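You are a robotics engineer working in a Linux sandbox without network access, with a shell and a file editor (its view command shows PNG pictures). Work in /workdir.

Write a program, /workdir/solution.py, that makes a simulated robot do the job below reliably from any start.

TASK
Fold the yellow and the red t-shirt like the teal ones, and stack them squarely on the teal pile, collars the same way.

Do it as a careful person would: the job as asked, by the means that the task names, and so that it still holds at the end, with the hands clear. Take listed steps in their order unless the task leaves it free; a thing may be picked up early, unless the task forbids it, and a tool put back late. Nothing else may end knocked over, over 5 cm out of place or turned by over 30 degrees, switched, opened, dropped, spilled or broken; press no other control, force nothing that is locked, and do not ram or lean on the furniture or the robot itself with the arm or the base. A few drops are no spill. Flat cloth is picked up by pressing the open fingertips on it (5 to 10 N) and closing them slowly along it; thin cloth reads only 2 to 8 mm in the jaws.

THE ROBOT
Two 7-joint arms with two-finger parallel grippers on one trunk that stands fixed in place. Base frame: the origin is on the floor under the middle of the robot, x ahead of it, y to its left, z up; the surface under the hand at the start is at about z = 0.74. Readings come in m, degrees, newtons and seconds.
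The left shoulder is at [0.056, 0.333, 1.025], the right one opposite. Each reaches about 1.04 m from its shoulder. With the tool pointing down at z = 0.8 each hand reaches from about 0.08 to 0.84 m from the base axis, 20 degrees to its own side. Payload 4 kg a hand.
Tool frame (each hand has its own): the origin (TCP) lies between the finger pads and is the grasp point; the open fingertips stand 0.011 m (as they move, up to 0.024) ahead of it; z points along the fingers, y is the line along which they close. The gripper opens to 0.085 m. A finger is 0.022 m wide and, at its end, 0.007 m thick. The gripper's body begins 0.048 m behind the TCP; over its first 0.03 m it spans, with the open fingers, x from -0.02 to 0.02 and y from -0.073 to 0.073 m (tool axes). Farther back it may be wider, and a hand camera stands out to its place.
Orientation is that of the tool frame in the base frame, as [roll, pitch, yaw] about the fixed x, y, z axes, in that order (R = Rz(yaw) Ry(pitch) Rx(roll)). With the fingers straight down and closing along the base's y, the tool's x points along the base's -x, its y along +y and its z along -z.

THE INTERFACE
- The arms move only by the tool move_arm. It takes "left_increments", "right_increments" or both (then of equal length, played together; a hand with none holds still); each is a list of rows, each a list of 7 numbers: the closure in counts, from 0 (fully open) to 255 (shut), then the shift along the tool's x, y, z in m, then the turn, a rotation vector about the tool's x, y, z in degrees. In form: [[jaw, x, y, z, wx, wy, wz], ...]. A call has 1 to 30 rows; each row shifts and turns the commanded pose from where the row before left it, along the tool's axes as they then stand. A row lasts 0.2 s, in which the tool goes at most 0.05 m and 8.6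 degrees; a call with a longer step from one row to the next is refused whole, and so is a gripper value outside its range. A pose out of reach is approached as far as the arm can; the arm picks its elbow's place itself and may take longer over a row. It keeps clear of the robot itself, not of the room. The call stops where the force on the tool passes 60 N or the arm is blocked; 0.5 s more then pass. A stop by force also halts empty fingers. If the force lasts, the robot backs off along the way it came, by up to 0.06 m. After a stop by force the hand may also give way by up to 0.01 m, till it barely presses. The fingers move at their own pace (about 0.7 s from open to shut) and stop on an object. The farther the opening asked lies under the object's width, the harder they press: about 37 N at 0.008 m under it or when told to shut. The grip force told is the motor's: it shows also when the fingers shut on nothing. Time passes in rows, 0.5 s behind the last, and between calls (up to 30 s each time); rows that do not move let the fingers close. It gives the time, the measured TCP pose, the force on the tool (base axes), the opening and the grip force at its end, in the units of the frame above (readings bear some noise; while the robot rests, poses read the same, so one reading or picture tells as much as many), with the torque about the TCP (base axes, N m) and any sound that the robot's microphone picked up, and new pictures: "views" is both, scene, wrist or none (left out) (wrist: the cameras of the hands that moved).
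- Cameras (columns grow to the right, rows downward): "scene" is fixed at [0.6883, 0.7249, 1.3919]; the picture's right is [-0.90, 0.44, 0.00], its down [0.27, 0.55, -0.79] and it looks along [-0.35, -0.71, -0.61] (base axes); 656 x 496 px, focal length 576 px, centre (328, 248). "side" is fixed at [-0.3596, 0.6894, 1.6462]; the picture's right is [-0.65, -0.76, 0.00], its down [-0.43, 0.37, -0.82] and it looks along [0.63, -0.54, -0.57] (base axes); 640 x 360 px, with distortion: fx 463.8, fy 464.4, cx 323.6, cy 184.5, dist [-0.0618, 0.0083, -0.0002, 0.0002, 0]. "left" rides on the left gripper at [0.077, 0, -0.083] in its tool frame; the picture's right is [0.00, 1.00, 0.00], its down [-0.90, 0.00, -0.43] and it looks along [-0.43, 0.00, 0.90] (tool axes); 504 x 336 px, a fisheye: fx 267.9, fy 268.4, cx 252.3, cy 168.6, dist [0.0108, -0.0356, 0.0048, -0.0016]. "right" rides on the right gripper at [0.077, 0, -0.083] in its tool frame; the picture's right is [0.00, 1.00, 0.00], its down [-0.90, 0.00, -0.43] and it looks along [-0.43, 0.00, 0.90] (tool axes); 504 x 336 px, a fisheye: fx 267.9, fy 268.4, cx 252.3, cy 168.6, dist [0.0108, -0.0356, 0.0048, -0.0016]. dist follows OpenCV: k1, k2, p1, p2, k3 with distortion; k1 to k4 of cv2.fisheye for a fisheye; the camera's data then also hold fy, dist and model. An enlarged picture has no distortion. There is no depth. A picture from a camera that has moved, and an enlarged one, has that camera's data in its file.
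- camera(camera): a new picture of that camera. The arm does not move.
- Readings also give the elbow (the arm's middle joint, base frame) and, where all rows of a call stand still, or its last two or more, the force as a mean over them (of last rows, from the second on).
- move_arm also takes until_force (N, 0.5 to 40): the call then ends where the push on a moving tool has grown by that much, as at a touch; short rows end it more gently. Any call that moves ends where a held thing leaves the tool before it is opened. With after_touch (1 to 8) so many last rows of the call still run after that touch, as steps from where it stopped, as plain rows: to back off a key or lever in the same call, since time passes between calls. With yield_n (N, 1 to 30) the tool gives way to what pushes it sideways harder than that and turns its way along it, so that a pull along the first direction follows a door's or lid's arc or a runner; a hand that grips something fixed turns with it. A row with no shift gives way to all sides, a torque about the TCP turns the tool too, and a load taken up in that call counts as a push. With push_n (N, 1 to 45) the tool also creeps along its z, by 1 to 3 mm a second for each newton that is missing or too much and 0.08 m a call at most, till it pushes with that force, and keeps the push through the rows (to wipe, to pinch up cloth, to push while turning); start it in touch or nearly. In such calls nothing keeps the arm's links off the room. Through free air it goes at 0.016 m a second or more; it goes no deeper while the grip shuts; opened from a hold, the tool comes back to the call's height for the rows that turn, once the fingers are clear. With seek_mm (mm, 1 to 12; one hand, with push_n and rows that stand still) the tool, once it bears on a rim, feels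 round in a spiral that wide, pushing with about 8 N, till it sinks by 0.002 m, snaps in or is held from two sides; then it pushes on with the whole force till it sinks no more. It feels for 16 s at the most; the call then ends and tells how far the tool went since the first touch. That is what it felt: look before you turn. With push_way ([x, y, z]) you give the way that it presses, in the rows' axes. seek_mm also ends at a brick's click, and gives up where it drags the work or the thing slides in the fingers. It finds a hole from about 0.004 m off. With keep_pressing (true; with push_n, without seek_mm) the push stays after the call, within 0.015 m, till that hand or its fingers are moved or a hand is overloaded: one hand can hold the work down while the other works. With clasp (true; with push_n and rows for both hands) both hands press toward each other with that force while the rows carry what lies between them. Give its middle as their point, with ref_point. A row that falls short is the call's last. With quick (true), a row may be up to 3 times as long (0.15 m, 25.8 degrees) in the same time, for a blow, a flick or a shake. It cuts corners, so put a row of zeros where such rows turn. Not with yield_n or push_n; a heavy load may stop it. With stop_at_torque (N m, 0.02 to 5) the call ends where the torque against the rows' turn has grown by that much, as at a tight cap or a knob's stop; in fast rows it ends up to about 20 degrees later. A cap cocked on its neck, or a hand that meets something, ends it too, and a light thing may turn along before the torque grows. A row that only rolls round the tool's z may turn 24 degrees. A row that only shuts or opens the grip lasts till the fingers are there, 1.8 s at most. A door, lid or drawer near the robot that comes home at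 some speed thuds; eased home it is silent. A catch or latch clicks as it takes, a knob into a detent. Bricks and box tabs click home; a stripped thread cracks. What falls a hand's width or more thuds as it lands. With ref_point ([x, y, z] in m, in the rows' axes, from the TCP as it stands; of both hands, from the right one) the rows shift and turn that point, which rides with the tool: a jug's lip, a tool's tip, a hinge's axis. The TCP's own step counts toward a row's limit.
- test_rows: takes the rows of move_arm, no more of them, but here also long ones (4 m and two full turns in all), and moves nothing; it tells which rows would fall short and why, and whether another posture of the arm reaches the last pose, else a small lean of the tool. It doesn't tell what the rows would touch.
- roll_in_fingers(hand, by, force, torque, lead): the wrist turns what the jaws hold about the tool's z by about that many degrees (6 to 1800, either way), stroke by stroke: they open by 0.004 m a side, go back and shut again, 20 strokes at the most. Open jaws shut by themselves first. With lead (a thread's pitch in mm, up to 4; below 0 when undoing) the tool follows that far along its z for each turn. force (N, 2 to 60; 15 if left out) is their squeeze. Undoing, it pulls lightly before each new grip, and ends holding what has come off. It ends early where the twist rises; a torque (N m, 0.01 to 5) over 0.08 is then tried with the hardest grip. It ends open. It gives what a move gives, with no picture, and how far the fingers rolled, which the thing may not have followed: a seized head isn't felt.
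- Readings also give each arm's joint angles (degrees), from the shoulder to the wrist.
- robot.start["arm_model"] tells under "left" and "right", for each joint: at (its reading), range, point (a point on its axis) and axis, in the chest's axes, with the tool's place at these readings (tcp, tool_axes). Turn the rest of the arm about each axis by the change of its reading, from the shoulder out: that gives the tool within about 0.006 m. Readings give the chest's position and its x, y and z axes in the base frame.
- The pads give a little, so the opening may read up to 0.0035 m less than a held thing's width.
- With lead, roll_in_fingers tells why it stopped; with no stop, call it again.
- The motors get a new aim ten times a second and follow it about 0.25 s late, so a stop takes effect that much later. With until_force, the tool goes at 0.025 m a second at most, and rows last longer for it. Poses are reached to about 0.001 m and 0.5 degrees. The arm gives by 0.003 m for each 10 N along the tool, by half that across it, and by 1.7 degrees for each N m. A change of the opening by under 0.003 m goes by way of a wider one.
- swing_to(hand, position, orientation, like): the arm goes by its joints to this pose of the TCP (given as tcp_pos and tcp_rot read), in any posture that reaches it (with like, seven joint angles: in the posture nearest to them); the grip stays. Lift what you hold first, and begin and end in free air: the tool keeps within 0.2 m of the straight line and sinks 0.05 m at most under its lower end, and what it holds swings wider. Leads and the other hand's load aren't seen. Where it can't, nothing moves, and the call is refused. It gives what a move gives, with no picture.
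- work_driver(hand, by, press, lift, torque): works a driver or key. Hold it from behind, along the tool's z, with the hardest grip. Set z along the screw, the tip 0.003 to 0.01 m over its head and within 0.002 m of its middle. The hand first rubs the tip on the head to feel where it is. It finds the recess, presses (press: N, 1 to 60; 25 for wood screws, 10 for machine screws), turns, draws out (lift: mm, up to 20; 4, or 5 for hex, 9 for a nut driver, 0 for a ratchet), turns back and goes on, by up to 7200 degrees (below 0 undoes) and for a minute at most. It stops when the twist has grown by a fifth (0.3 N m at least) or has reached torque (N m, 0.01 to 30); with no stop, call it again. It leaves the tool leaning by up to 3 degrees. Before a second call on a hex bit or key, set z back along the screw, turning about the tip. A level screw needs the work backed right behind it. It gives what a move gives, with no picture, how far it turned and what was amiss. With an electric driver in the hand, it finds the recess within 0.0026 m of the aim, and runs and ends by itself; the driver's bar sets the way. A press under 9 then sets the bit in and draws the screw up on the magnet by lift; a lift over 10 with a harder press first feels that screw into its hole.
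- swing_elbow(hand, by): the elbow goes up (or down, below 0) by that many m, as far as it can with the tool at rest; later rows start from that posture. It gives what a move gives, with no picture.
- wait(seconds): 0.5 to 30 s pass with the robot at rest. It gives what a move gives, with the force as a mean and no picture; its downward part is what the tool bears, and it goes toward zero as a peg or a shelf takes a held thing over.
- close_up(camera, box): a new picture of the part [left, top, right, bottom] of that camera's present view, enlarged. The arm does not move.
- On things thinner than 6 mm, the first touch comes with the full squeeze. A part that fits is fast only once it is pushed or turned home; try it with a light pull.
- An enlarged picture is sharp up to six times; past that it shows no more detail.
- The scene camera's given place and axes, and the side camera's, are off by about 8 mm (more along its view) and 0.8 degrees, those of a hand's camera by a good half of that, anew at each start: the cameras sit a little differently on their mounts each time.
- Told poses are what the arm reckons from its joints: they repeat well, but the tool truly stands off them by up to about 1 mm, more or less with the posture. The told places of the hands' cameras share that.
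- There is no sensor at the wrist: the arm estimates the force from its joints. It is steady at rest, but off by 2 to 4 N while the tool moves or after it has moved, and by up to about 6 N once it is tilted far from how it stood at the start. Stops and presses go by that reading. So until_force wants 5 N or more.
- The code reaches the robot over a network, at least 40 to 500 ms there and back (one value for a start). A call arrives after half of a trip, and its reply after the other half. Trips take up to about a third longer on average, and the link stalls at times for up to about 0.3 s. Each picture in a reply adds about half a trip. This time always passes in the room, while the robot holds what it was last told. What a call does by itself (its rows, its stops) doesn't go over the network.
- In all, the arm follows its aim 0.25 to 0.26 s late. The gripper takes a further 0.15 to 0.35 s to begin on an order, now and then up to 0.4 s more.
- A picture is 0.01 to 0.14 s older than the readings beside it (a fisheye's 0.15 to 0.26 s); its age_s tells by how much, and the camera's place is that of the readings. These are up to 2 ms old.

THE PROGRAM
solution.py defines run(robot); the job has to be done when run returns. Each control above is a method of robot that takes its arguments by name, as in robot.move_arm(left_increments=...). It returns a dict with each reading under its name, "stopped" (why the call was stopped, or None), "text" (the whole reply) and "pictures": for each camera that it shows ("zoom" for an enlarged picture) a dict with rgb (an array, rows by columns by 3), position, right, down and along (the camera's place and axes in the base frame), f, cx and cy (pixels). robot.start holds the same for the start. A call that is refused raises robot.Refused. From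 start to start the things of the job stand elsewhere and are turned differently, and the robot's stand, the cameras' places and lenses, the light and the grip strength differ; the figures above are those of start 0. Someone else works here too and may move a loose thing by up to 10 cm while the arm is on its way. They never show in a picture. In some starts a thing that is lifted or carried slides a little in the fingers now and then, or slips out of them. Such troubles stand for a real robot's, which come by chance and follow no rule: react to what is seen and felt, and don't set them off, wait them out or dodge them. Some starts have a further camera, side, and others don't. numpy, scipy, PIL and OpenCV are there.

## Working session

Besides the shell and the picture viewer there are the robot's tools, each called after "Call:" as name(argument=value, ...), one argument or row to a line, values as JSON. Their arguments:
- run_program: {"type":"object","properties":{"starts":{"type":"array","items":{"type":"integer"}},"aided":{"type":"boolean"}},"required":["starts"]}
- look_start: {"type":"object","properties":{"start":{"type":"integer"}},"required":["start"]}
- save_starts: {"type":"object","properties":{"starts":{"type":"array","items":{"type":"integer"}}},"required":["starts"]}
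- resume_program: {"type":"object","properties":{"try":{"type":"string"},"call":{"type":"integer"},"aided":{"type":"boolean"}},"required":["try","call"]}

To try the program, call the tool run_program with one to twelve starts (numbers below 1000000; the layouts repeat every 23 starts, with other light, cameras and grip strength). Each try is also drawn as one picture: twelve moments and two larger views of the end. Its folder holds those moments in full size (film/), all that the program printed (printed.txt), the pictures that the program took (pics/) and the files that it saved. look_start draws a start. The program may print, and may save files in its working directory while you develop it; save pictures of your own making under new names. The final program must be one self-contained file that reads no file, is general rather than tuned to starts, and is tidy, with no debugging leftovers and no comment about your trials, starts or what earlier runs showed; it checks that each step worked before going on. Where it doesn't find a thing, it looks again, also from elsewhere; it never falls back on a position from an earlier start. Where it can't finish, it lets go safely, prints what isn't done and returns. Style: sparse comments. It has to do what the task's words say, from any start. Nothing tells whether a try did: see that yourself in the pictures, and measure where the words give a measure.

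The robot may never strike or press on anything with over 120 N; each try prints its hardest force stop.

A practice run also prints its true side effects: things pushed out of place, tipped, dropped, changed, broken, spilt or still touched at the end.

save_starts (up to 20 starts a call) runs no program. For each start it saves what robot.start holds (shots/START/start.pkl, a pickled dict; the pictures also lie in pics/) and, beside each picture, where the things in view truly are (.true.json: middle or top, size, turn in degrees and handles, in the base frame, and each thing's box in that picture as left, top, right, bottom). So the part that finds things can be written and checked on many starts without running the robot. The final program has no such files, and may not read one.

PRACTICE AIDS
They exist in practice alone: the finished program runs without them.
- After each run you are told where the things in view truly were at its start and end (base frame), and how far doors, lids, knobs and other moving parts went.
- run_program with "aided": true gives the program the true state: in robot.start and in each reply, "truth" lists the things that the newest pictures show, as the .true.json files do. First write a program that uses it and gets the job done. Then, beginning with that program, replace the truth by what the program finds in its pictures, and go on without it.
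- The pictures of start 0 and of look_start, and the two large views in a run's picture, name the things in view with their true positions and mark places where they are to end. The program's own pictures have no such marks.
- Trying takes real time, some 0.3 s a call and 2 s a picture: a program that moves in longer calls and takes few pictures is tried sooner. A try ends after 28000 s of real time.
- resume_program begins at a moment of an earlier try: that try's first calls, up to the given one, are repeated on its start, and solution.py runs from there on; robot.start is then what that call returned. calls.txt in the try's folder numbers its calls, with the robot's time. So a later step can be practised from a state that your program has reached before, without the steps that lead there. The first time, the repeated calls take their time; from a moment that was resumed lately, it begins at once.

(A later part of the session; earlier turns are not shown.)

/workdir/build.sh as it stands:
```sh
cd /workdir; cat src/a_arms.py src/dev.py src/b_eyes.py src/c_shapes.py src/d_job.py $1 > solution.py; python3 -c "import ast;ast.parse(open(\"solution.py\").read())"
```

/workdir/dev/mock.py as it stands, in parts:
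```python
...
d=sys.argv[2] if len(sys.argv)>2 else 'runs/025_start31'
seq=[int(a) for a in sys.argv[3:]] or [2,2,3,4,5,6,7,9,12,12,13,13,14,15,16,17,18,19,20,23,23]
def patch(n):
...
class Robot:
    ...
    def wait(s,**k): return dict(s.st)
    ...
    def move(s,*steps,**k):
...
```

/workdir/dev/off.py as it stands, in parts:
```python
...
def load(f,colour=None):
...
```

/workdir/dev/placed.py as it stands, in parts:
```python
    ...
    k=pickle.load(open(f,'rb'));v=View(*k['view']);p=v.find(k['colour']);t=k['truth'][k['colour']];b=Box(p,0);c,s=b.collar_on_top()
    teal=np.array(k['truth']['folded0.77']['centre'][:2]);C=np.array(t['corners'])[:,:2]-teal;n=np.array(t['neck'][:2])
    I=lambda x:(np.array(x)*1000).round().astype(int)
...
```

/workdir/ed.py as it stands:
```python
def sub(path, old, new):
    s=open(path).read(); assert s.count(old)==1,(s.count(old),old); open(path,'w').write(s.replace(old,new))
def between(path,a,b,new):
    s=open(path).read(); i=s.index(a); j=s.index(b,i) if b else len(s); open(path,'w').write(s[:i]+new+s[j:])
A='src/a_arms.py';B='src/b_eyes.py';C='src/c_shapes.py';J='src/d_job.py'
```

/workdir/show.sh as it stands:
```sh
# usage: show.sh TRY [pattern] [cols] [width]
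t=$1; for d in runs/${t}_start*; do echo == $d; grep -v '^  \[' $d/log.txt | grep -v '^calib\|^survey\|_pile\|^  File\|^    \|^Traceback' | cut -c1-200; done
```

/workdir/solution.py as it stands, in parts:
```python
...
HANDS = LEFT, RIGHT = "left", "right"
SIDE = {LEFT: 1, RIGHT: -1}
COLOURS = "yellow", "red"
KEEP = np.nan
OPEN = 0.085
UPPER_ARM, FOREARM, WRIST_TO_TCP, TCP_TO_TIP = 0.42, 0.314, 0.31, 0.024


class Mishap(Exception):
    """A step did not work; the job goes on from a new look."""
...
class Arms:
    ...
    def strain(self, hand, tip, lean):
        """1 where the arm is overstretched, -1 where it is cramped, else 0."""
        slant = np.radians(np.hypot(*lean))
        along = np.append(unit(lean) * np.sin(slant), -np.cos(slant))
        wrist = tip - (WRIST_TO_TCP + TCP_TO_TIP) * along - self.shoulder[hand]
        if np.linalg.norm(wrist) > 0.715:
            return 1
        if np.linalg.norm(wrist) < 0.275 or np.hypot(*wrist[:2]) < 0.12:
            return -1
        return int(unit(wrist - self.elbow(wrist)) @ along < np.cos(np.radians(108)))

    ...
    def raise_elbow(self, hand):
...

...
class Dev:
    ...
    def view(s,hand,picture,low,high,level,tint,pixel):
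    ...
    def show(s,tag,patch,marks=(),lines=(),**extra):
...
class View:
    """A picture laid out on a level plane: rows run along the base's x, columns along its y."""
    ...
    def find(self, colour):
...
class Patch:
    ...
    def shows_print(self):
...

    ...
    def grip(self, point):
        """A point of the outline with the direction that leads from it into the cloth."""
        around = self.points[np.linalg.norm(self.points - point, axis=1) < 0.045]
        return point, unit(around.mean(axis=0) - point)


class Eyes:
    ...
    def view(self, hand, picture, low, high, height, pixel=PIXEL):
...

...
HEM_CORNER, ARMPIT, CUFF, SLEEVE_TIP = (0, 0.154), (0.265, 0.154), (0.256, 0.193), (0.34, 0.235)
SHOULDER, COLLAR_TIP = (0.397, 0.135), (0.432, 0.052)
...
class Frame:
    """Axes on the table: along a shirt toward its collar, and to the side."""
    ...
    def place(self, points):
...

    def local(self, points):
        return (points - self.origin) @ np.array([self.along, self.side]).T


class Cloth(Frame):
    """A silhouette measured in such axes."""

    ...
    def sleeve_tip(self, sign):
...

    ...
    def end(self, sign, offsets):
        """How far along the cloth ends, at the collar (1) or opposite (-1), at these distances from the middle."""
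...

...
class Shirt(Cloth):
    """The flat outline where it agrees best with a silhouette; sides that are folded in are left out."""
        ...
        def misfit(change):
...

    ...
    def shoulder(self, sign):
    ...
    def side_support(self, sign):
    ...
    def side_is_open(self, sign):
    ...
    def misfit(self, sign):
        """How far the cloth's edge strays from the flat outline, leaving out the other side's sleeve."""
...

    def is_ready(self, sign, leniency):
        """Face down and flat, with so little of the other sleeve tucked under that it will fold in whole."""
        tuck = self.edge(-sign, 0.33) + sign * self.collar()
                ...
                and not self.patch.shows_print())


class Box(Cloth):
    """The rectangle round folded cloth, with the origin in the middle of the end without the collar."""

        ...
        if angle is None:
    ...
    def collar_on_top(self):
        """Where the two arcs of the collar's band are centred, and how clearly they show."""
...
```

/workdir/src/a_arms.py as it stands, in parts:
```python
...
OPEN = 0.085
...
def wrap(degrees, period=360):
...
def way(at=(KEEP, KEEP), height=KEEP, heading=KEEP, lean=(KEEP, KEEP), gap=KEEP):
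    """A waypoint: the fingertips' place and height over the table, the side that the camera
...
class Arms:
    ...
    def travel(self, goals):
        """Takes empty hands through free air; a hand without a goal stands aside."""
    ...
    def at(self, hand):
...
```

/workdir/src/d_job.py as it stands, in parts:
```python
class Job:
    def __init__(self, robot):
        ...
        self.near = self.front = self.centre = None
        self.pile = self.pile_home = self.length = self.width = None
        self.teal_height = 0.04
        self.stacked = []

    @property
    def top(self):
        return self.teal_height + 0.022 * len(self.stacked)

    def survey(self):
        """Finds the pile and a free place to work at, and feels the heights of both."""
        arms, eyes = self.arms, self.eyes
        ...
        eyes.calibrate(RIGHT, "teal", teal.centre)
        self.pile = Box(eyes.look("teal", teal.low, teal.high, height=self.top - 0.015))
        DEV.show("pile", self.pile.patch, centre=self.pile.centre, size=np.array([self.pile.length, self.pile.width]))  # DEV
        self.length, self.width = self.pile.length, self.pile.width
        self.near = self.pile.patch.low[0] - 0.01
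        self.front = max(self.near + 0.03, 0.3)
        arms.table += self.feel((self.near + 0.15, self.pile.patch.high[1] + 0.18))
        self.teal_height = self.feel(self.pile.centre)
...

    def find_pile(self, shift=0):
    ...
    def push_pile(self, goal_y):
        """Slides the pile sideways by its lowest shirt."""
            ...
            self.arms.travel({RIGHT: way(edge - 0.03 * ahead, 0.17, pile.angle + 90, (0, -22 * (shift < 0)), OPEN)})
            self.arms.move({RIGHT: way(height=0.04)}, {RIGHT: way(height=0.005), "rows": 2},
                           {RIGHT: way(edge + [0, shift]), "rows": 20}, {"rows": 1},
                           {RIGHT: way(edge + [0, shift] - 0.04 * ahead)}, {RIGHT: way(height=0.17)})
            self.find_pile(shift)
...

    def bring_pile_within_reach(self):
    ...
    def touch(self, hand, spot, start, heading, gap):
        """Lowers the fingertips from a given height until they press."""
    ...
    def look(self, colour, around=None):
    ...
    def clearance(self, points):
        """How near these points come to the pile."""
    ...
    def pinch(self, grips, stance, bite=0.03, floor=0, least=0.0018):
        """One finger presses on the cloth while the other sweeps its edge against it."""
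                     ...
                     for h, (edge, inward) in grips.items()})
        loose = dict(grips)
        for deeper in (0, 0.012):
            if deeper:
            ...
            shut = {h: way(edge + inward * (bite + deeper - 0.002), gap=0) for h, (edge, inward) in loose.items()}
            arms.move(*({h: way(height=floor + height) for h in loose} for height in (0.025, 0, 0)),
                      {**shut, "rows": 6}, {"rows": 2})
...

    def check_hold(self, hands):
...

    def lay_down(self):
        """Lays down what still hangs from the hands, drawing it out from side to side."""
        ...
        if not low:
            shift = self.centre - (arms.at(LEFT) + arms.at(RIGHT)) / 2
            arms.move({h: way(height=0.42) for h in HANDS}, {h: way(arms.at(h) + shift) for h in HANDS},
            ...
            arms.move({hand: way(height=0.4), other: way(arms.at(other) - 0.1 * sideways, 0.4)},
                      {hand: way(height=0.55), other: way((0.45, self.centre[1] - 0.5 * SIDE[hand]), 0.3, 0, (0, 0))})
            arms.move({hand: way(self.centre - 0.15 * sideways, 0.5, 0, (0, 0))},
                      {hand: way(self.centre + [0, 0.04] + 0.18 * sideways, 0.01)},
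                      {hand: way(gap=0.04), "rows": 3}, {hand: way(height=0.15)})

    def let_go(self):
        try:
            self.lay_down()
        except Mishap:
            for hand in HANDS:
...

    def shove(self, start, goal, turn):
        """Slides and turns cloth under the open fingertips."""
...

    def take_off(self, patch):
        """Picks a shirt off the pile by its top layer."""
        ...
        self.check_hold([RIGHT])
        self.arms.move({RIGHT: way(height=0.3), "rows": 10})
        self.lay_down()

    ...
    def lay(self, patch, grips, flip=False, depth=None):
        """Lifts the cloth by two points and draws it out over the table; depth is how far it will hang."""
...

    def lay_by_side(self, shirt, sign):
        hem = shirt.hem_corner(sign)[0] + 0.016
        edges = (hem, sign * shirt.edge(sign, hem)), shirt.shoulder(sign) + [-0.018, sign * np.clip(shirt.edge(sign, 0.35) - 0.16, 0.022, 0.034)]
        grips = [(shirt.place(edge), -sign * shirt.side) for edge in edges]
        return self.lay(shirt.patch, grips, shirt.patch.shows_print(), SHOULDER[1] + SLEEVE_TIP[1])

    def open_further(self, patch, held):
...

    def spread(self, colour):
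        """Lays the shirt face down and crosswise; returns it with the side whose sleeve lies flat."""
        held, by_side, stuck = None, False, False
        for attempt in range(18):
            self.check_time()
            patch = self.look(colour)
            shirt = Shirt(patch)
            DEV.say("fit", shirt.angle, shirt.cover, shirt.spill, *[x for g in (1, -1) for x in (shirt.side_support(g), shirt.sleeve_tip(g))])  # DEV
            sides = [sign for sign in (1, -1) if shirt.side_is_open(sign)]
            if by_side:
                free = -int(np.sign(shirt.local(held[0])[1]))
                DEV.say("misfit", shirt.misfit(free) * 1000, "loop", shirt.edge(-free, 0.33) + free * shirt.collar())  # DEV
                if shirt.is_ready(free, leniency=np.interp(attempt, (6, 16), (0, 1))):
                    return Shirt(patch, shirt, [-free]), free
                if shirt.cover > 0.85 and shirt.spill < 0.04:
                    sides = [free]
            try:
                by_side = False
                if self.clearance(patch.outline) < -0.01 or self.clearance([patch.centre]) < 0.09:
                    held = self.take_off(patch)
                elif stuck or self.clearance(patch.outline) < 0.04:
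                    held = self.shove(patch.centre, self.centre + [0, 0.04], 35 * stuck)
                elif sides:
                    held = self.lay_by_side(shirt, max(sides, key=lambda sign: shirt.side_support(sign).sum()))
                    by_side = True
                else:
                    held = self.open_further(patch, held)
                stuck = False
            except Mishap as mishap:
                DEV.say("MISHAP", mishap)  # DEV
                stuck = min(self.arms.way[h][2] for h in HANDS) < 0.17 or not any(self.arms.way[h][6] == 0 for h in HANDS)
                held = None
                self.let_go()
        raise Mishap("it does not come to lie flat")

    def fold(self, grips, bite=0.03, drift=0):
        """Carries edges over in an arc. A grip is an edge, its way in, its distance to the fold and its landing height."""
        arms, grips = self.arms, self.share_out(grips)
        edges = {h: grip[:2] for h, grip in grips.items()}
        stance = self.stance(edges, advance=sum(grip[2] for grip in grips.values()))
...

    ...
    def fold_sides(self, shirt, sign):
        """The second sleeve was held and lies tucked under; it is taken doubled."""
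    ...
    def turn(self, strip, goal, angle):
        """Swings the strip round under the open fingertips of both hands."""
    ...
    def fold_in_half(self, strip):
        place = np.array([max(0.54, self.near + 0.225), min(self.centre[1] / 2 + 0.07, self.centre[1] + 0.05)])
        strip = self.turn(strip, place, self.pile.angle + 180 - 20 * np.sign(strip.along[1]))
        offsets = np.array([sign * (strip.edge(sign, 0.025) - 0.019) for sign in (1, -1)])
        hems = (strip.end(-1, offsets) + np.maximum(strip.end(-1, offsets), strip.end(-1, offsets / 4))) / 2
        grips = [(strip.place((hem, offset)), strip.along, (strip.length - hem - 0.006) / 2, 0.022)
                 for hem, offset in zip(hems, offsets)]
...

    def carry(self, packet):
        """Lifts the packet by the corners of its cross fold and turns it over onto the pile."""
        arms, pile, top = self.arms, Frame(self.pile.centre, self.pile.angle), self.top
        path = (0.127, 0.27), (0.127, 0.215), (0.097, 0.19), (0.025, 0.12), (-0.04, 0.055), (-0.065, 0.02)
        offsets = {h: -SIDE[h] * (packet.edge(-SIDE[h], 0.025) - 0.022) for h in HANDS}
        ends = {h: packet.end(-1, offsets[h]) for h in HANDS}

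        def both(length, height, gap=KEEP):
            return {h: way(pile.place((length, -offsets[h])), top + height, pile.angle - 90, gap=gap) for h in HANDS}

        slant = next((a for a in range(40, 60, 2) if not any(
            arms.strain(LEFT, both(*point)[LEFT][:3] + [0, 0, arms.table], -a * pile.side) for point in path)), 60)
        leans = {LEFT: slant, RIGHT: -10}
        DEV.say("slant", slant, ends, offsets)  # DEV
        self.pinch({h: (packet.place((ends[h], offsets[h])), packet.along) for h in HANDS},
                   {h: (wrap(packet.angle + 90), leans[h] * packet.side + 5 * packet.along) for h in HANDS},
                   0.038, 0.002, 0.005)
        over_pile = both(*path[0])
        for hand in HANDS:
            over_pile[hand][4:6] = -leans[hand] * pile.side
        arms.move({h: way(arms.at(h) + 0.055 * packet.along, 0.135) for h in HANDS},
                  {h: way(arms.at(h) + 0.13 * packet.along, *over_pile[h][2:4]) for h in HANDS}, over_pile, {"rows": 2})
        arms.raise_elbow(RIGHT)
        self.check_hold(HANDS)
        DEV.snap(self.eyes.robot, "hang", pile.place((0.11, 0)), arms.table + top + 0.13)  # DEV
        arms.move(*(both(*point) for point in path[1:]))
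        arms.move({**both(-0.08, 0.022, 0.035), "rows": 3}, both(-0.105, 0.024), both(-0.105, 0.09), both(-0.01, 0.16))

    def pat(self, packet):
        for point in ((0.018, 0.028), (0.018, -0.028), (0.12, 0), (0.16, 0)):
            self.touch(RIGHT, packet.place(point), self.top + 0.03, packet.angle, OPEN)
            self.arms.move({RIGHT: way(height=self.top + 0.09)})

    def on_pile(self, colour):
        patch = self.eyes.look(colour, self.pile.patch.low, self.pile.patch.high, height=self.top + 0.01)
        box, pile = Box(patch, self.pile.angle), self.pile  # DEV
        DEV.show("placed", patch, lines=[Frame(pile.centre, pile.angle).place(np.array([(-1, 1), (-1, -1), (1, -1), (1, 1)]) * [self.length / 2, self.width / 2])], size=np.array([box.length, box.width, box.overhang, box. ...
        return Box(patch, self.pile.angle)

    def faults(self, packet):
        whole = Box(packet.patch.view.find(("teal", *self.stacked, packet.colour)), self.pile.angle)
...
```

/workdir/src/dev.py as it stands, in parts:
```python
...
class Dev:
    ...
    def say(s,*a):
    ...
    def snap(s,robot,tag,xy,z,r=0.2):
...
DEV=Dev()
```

View /workdir/tmp/m.png

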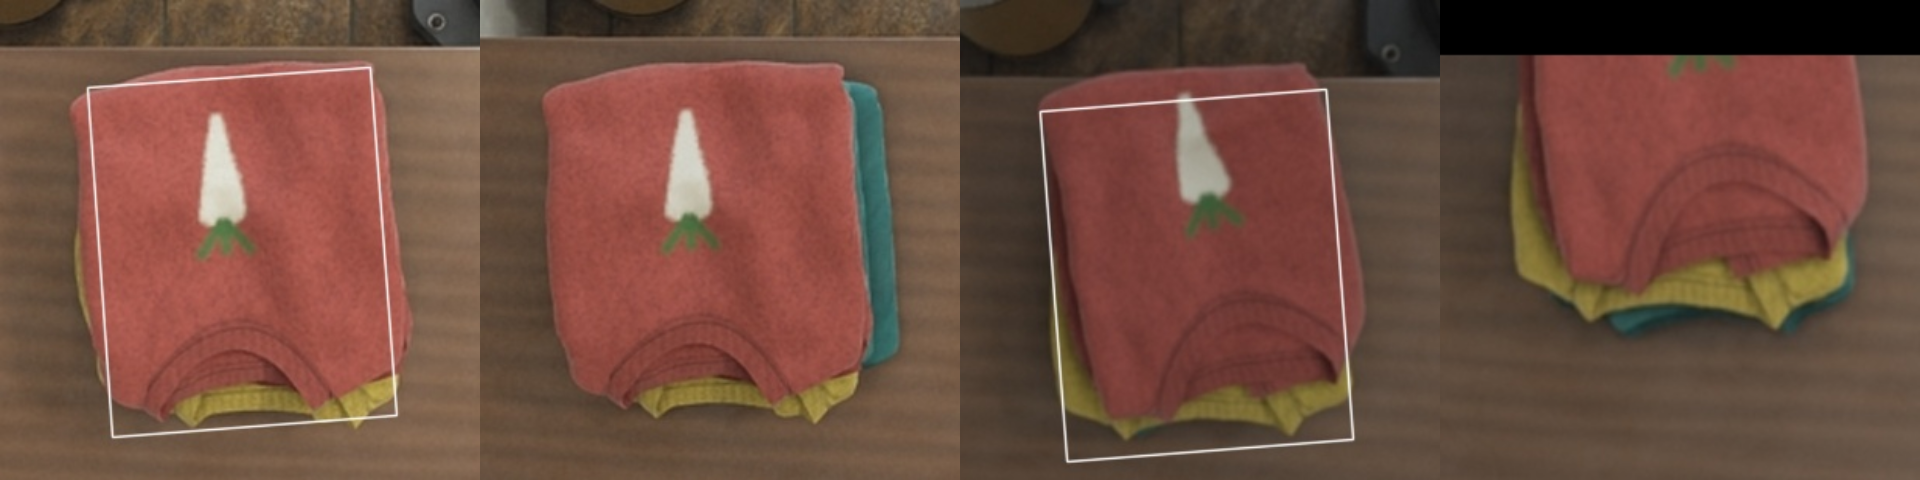

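```bash
cd /workdir && cat > dev/e20.py <<'E'


def run(robot):
    robot = DEV.wrap(robot)
    job = Job(robot); arms = job.arms
    job.survey()
    def note(tag):
        DEV.snap(robot, tag, arms.at(RIGHT), .77, .1)
        st = robot.wait(seconds=.5)
        DEV.say(tag, arms.way[RIGHT][:3], st['right_contact_force'], [(t['centre'], t['yaw'], t['tilt']) for n, t in DEV.truth.items() if 'fold' in n])
    edge = job.pile.centre + [0, job.width / 2 + .015]
    arms.travel({RIGHT: way(edge + [0, .03], 0.17, job.pile.angle + 90, (0, -22), OPEN)})
    arms.move({RIGHT: way(height=0.04)}, {RIGHT: way(height=0.005), "rows": 2}); note('down')
    for k in (1, 2):
        arms.move({RIGHT: way(edge - [0, .06 * k]), "rows": 5}); note('push')
    arms.move({RIGHT: way(edge - [0, .08])}); note('back')
    arms.move({RIGHT: way(height=.17)}); note('up')
E
sh build.sh dev/e20.py
```

```text
(no output)
```

Call:
run_program(
  starts=[38],
  aided=true,
)

```text
start 38: the program ran to its end; ended at 141 s after 60 calls; force stops 0; side effects: tee pile was pushed out of place; picture: runs/029_start38/film.png
truly, at the start (base frame, m): yellow t-shirt middle [0.492, -0.038, 0.766], its own corners (two of the hem, then the upper outer ends) [[0.509, -0.048, 0.741], [0.485, 0.015, 0.741], [0.469, 0.054, 0.745], [0.545, -0.121, 0.741]], the middle of its top edge [0.511, 0.075, 0.741], 24% lying open; red t-shirt middle [0.71, -0.703, 0.766], its own corners (two of the hem, then the upper outer ends) [[0.727, -0.694, 0.741], [0.661, -0.68, 0.741], [0.62, -0.672, 0.745], [0.809, -0.704, 0.741]], the middle of its top edge [0.625, -0.625, 0.741], 24% lying open; folded teal t-shirt middle [0.385, -0.735, 0.771], turned -89.0 degrees; folded teal t-shirt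 middle [0.395, -0.731, 0.75], turned -91.0 degrees
truly, at the end (base frame, m): yellow t-shirt middle [0.492, -0.038, 0.766], its own corners (two of the hem, then the upper outer ends) [[0.509, -0.048, 0.741], [0.485, 0.015, 0.741], [0.469, 0.054, 0.745], [0.545, -0.121, 0.741]], the middle of its top edge [0.511, 0.075, 0.741], 24% lying open; red t-shirt middle [0.71, -0.703, 0.766], its own corners (two of the hem, then the upper outer ends) [[0.727, -0.694, 0.741], [0.661, -0.68, 0.741], [0.62, -0.672, 0.745], [0.809, -0.704, 0.741]], the middle of its top edge [0.625, -0.625, 0.741], 24% lying open; folded teal t-shirt middle [0.379, -0.601, 0.771], turned -89.0 degrees; folded teal t-shirt middle [0.389, -0.605, 0.75], turned -90.0 degrees
```

```bash
cd /workdir && sh show.sh 029; python3 tiles.py 029 'down|push|back|up' 384
```

```text
== runs/029_start38
elbow -0.518 call 18
elbow -0.523 call 35
elbow -0.593 call 37
elbow -0.594 call 38
down [0.381, -0.355, 0.005] [-1.6, -0.4, 1.0] [([0.381, -0.488, 0.771], -87.0, 0), ([0.393, -0.488, 0.75], -88.0, 0)]
push [0.381, -0.445, 0.005] [-0.9, -1.0, -1.0] [([0.379, -0.542, 0.771], -89.0, 0), ([0.389, -0.545, 0.75], -90.0, 0)]
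push [0.381, -0.505, 0.005] [-0.4, -0.1, 0.9] [([0.379, -0.601, 0.771], -89.0, 0), ([0.389, -0.605, 0.75], -90.0, 0)]
back [0.381, -0.465, 0.005] [0.1, -2.0, 0.6] [([0.379, -0.601, 0.771], -89.0, 0), ([0.389, -0.605, 0.75], -90.0, 0)]
up [0.381, -0.465, 0.17] [-0.9, -0.3, 1.1] [([0.379, -0.601, 0.771], -89.0, 0), ([0.389, -0.605, 0.75], -90.0, 0)]
```

View /workdir/tmp/m.png

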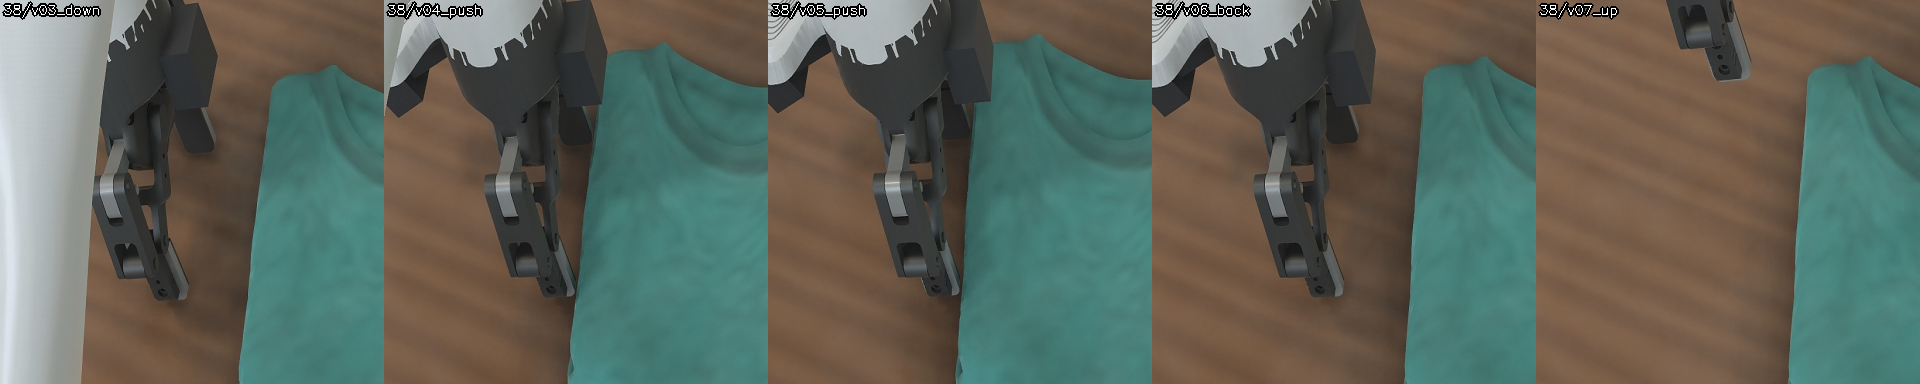

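```bash
cd /workdir && cp src/d_job.py tmp/d_job_028.py && python3 - <<'E'
from ed import *
sub(A,'> 0.715:','> 0.723:')
sub(B,'''        """A point of the outline with the direction that leads from it into the cloth."""
''','''        """The nearest point of the outline with the direction that leads from it into the cloth."""
        point = self.outline[np.argmin(np.linalg.norm(self.outline - point, axis=1))]
''')
between(C,'    def is_ready(','class Box','''    def tuck(self, sign):
        """How far from the middle line a sleeve is doubled back."""
        return self.edge(sign, 0.33) - sign * self.collar()


''')
sub(C,'''        return (points - self.origin) @ np.array([self.along, self.side]).T
''','''        return (points - self.origin) @ np.array([self.along, self.side]).T

    def bounds(self, patch):
        return np.percentile(self.local(patch.outline), [1, 99], axis=0)
''')
# spread
sub(J,'''        return self.lay(shirt.patch, grips, shirt.patch.shows_print(), SHOULDER[1] + SLEEVE_TIP[1])''','''        return self.lay(shirt.patch, grips, flip, SHOULDER[1] + SLEEVE_TIP[1])''')
sub(J,'def lay_by_side(self, shirt, sign):','def lay_by_side(self, shirt, sign, flip):')
sub(J,'''        edges = (hem, sign * shirt.edge(sign, hem)), shirt.shoulder(sign) + [-0.018, sign * np.clip(shirt.edge(sign, 0.35) - 0.16, 0.022, 0.034)]
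''','''        outward = np.clip(shirt.edge(sign, 0.35) - 0.16, 0.022, 0.036)
        edges = (hem, sign * shirt.edge(sign, hem)), shirt.shoulder(sign) + [-0.018, sign * outward]
''')
between(J,'    def spread(self, colour):','    def fold(self, grips','''    def spread(self, colour):
        """Lays the shirt face down and crosswise; returns it with the side whose sleeve lies flat."""
        held, by_side, flipped, stuck = None, False, False, False
        for attempt in range(24):
            self.check_time()
            patch = self.look(colour)
            shirt, face_up = Shirt(patch), patch.shows_print()
            DEV.say("fit", shirt.angle, shirt.cover, shirt.spill, *[x for g in (1, -1) for x in (shirt.side_support(g), shirt.sleeve_tip(g))])  # DEV
            sides = [sign for sign in (1, -1) if shirt.side_is_open(sign)]
            if by_side:
                free = -int(np.sign(shirt.local(held[0])[1]))
                DEV.say("misfit", shirt.misfit(free) * 1000, "loop", shirt.tuck(-free), "up", face_up)  # DEV
                flat = shirt.misfit(free) < np.interp(attempt, (7, 20), (0.0078, 0.011))
                # A sleeve that is tucked far under would stick out of the fold.
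                folds_in = flipped or shirt.tuck(-free) > np.interp(attempt, (9, 22), (0.171, 0.15))
                if flat and folds_in and not face_up:
                    return Shirt(patch, shirt, [-free]), free
                if shirt.cover > 0.85 and shirt.spill < 0.04:
                    sides = [free]
            try:
                by_side, flipped = False, face_up
                flipped = flipped or DEV.start in (24, 26, 30, 31, 36)  # DEV
                if self.clearance(patch.outline) < -0.01 or self.clearance([patch.centre]) < 0.09:
                    held = self.take_off(patch, self.centre)
                elif stuck or self.clearance(patch.outline) < 0.04:
                    held = self.shove(patch.centre, self.centre + [0, 0.04], 35 * stuck)
                elif sides:
                    held = self.lay_by_side(shirt, max(sides, key=lambda sign: shirt.side_support(sign).sum()), flipped)
                    by_side = True
                else:
                    held = self.open_further(patch, held)
                stuck = False
            except Mishap as mishap:
                DEV.say("MISHAP", mishap)  # DEV
                held, stuck = None, not all(self.arms.way[h][2] > 0.17 and self.arms.way[h][6] == 0 for h in HANDS)
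                self.let_go()
        raise Mishap("it does not come to lie flat")

''')
# lay_down place
sub(J,'def lay_down(self):','def lay_down(self, place):')
sub(J,'shift = self.centre - (arms.at(LEFT)','shift = place - (arms.at(LEFT)')
sub(J,'way((0.45, self.centre[1] - 0.5 * SIDE[hand]), 0.3','way((0.45, self.centre[1] - 0.5 * SIDE[hand]), 0.3')
sub(J,'way(self.centre - 0.15 * sideways, 0.5, 0, (0, 0))','way(place - 0.15 * sideways, 0.5, 0, (0, 0))')
sub(J,'way(self.centre + [0, 0.04] + 0.18 * sideways, 0.01)','way(place + [0, 0.04] + 0.18 * sideways, 0.01)')
sub(J,'''        try:
            self.lay_down()''','''        try:
            self.lay_down(self.centre)''')
sub(J,'def take_off(self, patch):','def take_off(self, patch, place):')
sub(J,'''"rows": 10})
        self.lay_down()''','''"rows": 10})
        self.lay_down(place)''')
# pinch depth
sub(J,'''        loose = dict(grips)
''','''        # A stretched arm is softer and has to aim lower.
        press = {h: np.interp(np.linalg.norm(arms.at(h) - arms.shoulder[h][:2]), (0.5, 0.75), (0, 0.002)) for h in grips}
        loose = dict(grips)
''')
sub(J,'way(height=floor + height) for h in loose}','way(height=floor + height - press[h]) for h in loose}')
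# half fold
sub(J,'''        place = np.array([max(0.54, self.near + 0.225), min(self.centre[1] / 2 + 0.07, self.centre[1] + 0.05)])
        strip = self.turn(strip, place, self.pile.angle + 180 - 20 * np.sign(strip.along[1]))
''','''        collar_side = np.sign(strip.along[1])
        y = np.clip(0.11 * collar_side, self.pile.patch.high[1] + 0.23, self.centre[1] + 0.085)
        strip = self.turn(strip, np.array([max(0.525, self.near + 0.21), y]), self.pile.angle + 180 - 20 * collar_side)
''')
sub(J,'(strip.length - hem - 0.006) / 2','(strip.length - hem - 0.013) / 2')
# carry .. end
between(J,'    def carry(self, packet):',None,'''    def carry(self, packet):
        """Lifts the packet by the corners of its cross fold and turns it over onto the pile."""
        arms, pile = self.arms, Frame(self.pile.centre, self.pile.angle - 2)
        path = np.array([(0.131, 0.27), (0.131, 0.218), (0.101, 0.193), (0.029, 0.122), (-0.037, 0.055), (-0.062, 0.02)])
        # A folded shirt is thinner at the collar than at the fold.
        path[:, 1] += self.teal_height + len(self.stacked) * np.array([0.028, 0.009, 0.009, 0.014, 0.022, 0.024])
        offsets = {h: -SIDE[h] * (packet.edge(-SIDE[h], 0.025) - 0.022) for h in HANDS}
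        ends = {h: packet.end(-1, offsets[h]) for h in HANDS}

        def both(point, gap=KEEP):
            return {h: way(pile.place((point[0], -offsets[h])), point[1] - 0.01 * SIDE[h] * point[1], pile.angle - 90,
                           gap=gap) for h in HANDS}

        slant = next((a for a in range(40, 60, 2) if not any(
            arms.strain(LEFT, both(point)[LEFT][:3] + [0, 0, arms.table], -a * pile.side) for point in path)), 60)
        leans = {LEFT: slant, RIGHT: -10}
        DEV.say("slant", slant)  # DEV
        self.pinch({h: (packet.place((ends[h], offsets[h])), packet.along) for h in HANDS},
                   {h: (wrap(packet.angle + 90), leans[h] * packet.side + 5 * packet.along) for h in HANDS},
                   0.038, 0.002, 0.005)
        over_pile = both(path[0])
        for hand in HANDS:
            over_pile[hand][4:6] = -leans[hand] * pile.side
        arms.move({h: way(arms.at(h) + 0.055 * packet.along, 0.135) for h in HANDS},
                  {h: way(arms.at(h) + 0.13 * packet.along, *over_pile[h][2:4]) for h in HANDS}, over_pile, {"rows": 2})
        arms.raise_elbow(RIGHT)
        self.check_hold(HANDS)
        DEV.snap(self.eyes.robot, "hang", pile.place((0.11, 0)), arms.table + self.top + 0.13)  # DEV
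        arms.move(*map(both, path[1:]))
        arms.move({**both(path[-1] + [-0.015, 0.002], 0.035), "rows": 3},
                  *map(both, path[-1] + [(-0.04, 0.004), (-0.04, 0.07), (0.055, 0.14)]))

    def pat(self, packet):
        for point in ((0.018, 0.028), (0.018, -0.028), (0.12, 0), (0.16, 0)):
            self.touch(RIGHT, packet.place(point), self.top + 0.01, packet.angle, OPEN)
            self.arms.move({RIGHT: way(height=self.top + 0.07)})

    def topmost(self):
        patch = self.eyes.look(self.stacked[-1], self.pile.patch.low, self.pile.patch.high, height=self.edge_height)
        box, pile = Box(patch, self.pile.angle), self.pile  # DEV
        DEV.show("placed", patch, lines=[Frame(pile.centre, pile.angle).place(np.array([(-1, 1), (-1, -1), (1, -1), (1, 1)]) * [self.length / 2, self.width / 2])], size=np.array([box.length, box.width, box.overhang]), off=(Frame(pile.centre, pile.angle).bounds(patch) - self.bounds).ravel(), turn=box.angle - pile.angle, collar=box.collar_on_top()[0], pile=np.append(pile.centre, pile.angle))  # DEV
        return Box(patch, self.pile.angle)

    def faults(self, packet, slack):
        pile = Frame(self.pile.centre, self.pile.angle)
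        misses = pile.bounds(packet.patch) - self.bounds
        whole = pile.bounds(packet.patch.view.find(("teal", *self.stacked))) - self.bounds
        collar, clearness = packet.collar_on_top()
        checks = {"its size is off": abs(misses[1] - misses[0]).max() > 0.022 * slack,
                  "its edges are off the pile's": max(abs(misses).max(), abs(whole).max() - 0.012) > 0.02 * slack,
                  "it lies askew": abs(packet.angle - pile.angle) > 6 * slack,
                  "a part sticks out": packet.overhang > 0.014 * slack,
                  "its collar is out of place": max(abs(collar[1]), (packet.length - collar[0]) / 2) > 0.02 * slack,
                  "its collar does not show": clearness < 0.25 / slack or not packet.patch.shows_print()}
        return ", ".join(fault for fault, found in checks.items() if found)

    def check_pile(self):
        """Makes sure that the pile is where it is expected, and sets aside a shirt that was upset on it."""
        self.find_pile()
        if self.stacked:
            packet = self.topmost()
            if self.faults(packet, 1.5):
                DEV.say("UPSET", self.faults(packet, 1.5))  # DEV
                self.amiss[self.stacked.pop()] = "it was upset"
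                self.take_off(packet.patch, self.pile.centre + [0.3, 0.08])
                self.find_pile()
        self.bring_pile_within_reach()

    def stack(self, colour, slack):
        if colour in self.stacked:
            self.stacked.remove(colour)
        packet = self.fold_in_half(self.fold_sides(*self.spread(colour)))
        self.check_pile()
        self.carry(Box(self.look(colour, packet.centre), packet.angle))
        self.stacked.append(colour)
        packet = self.topmost()
        if not self.faults(packet, 1.3 * slack):
            self.pat(packet)
            packet = self.topmost()
        DEV.snap(self.eyes.robot, "end", self.pile.centre, self.arms.table + self.top, 0.16)  # DEV
        if self.faults(packet, slack):
            raise Mishap(self.faults(packet, slack))

    def check_time(self):
        if self.arms.state["time"] > TIME_LIMIT:
            raise Mishap("time is up")

    def work(self):
        """A shirt that does not come out neatly is shaken out and folded anew."""
        failures = dict.fromkeys(COLOURS, 0)
        while self.amiss and self.arms.state["time"] < TIME_LIMIT - 600:
            colour = next(iter(self.amiss))
            try:
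                self.stack(colour, np.interp(failures[colour], (1, 4), (1, 1.25)))
                del self.amiss[colour]
            except Mishap as mishap:
                DEV.say("MISHAP!", mishap)  # DEV
                self.amiss[colour] = mishap
                failures[colour] += 1
                self.let_go()


def run(robot):
    robot = DEV.wrap(robot)  # DEV
    job = Job(robot)
    try:
        job.survey()
        job.work()
        if job.pile_home is not None:
            job.push_pile(job.pile_home)
            DEV.snap(robot, "end", job.pile.centre, job.arms.table + job.top, 0.16)  # DEV
    except Mishap as mishap:
        print(f"The job is not finished: {mishap}.")
        job.let_go()
    except Exception:  # DEV
        DEV.say(traceback.format_exc())  # DEV
    for colour, trouble in job.amiss.items():
        print(f"The {colour} t-shirt is not neatly on the pile: {trouble}.")
''')
sub(A,'OPEN = 0.085\n','OPEN = 0.085\nTIME_LIMIT = 6000\nTIME_LIMIT = 2000  # DEV\n')
sub(J,'''self.length = self.width = None
''','''self.length = self.width = self.bounds = None
''')
sub(J,'''        self.stacked = []
''','''        self.stacked = []
        self.amiss = dict.fromkeys(COLOURS, "it is not folded")
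''')
sub(J,'''    def survey(self):''','''    @property
    def edge_height(self):
        """The height at which the top shirt is widest."""
        return self.teal_height + (-0.012, 0.008, 0.024)[len(self.stacked)]

    def survey(self):''')
s=open(J).read().replace('height=self.top - 0.015','height=self.edge_height');open(J,'w').write(s)
sub(J,'''        self.length, self.width = self.pile.length, self.pile.width
''','''        self.length, self.width = self.pile.length, self.pile.width
        self.bounds = Frame(self.pile.centre, self.pile.angle).bounds(self.pile.patch)
        DEV.say("bounds", self.bounds)  # DEV
''')
sub(J,'''            self.arms.move({RIGHT: way(height=0.04)}, {RIGHT: way(height=0.005), "rows": 2},
                           {RIGHT: way(edge + [0, shift]), "rows": 20}, {"rows": 1},
''','''            self.arms.move({RIGHT: way(height=0.04)}, {RIGHT: way(height=0.005), "rows": 2})
            for share in (0.1, 0.4, 0.7, 1) * bool(self.stacked):  # DEV
                self.arms.move({RIGHT: way(edge + [0, share * shift]), "rows": 6})  # DEV
                DEV.snap(self.eyes.robot, "push", self.arms.at(RIGHT) + 0.05 * ahead, 0.78, 0.14)  # DEV
                DEV.say("push", self.arms.at(RIGHT), self.arms.state["right_contact_force"], [(t["centre"], t.get("tilt")) for t in DEV.truth.values()])  # DEV
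            self.arms.move({RIGHT: way(edge + [0, shift]), "rows": 20}, {"rows": 1},
''')
E
sh build.sh; python3 - <<'E'
import glob,pickle,os
os.chdir('/workdir')
exec(open('solution.py').read())
for f in sorted(glob.glob('runs/028*/v01_pile.pkl')):
    k=pickle.load(open(f,'rb'));v=list(k['view']);v[3]=.768;b=Box(View(*v).find('teal'));t=k['truth']['folded0.77']
    print(f[14:16],Frame(b.centre,b.angle).bounds(b.patch).ravel(),np.array([b.length,b.width,b.angle]),b.centre-t['centre'][:2])
E
python3 dev/mock.py 2>&1 | grep -v JOINT | tail
```

```text
24 [-0.112 -0.092  0.109  0.092] [0.219 0.179 0.83 ] [-0.001 -0.   ]
26 [-0.115 -0.093  0.111  0.093] [0.223 0.182 1.529] [-0.001  0.001]
30 [-0.113 -0.091  0.109  0.091] [0.219 0.178 1.397] [-0.001  0.001]
31 [-0.113 -0.092  0.11   0.092] [0.219 0.18  1.458] [ 0.001 -0.001]
33 [-0.113 -0.092  0.11   0.092] [0.22  0.18  0.638] [-0.     0.001]
38 [-0.114 -0.093  0.111  0.093] [0.223 0.182 1.056] [-0.001 -0.001]
41 [-0.112 -0.091  0.108  0.091] [0.217 0.177 0.874] [-0.     0.002]
43 [-0.114 -0.092  0.109  0.092] [0.221 0.18  1.012] [-0.001 -0.   ]
Still running in the background as job /tmp/bash_jobs.1000/8ef714c76e97 (pid 7093).
```

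```bash
cd /workdir && kill -- -$(cat /tmp/bash_jobs.1000/8ef714c76e97/pid); python3 - <<'E'
from ed import *
sub('dev/mock.py','        s.n+=1\n','        s.n+=1;s.st["time"]+=6\n')
sub('dev/mock.py','[2,2,3,4,5,6,7,9,12,12,13,13,14,15,16,17,18,19,20,23,23]','[2,2,3,4,5,6,7,9,9,12,12,13,13,14,15,16,17,18,19,20,12,20,23,23]')
sub(J,'while self.amiss and self.arms.state["time"] < TIME_LIMIT - 600:','while self.amiss and sum(failures.values()) < 12 and self.arms.state["time"] < TIME_LIMIT - 600:')
E
sh build.sh; timeout 100 python3 dev/mock.py 2>&1 | sed 's/JOINT.*\]//' | tr -d '\n' | cut -c1-1500; echo; FAR=1 timeout 200 python3 dev/mock.py 2>&1 | sed 's/JOINT.*\]//;s/\(takeoff \)\+/takeoff /' | tr -d '\n' | cut -c1-1500
```

```text
pile lay lay side fold fold strip turned carry pile       placed placed lay lay lay side fold fold strip turned carry pile placed       placed placed calls 128

pile         pile push 0.2537983886502343side           fold fold strip turned carry pile       placed MISHAP! its edges are off the pile'stakeoff MISHAP! it does not come to lie flatpile push -0.25379838865023435The yellow t-shirt is not neatly on the pile: it does not come to lie flat.The red t-shirt is not neatly on the pile: it is not folded.calls 246
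```

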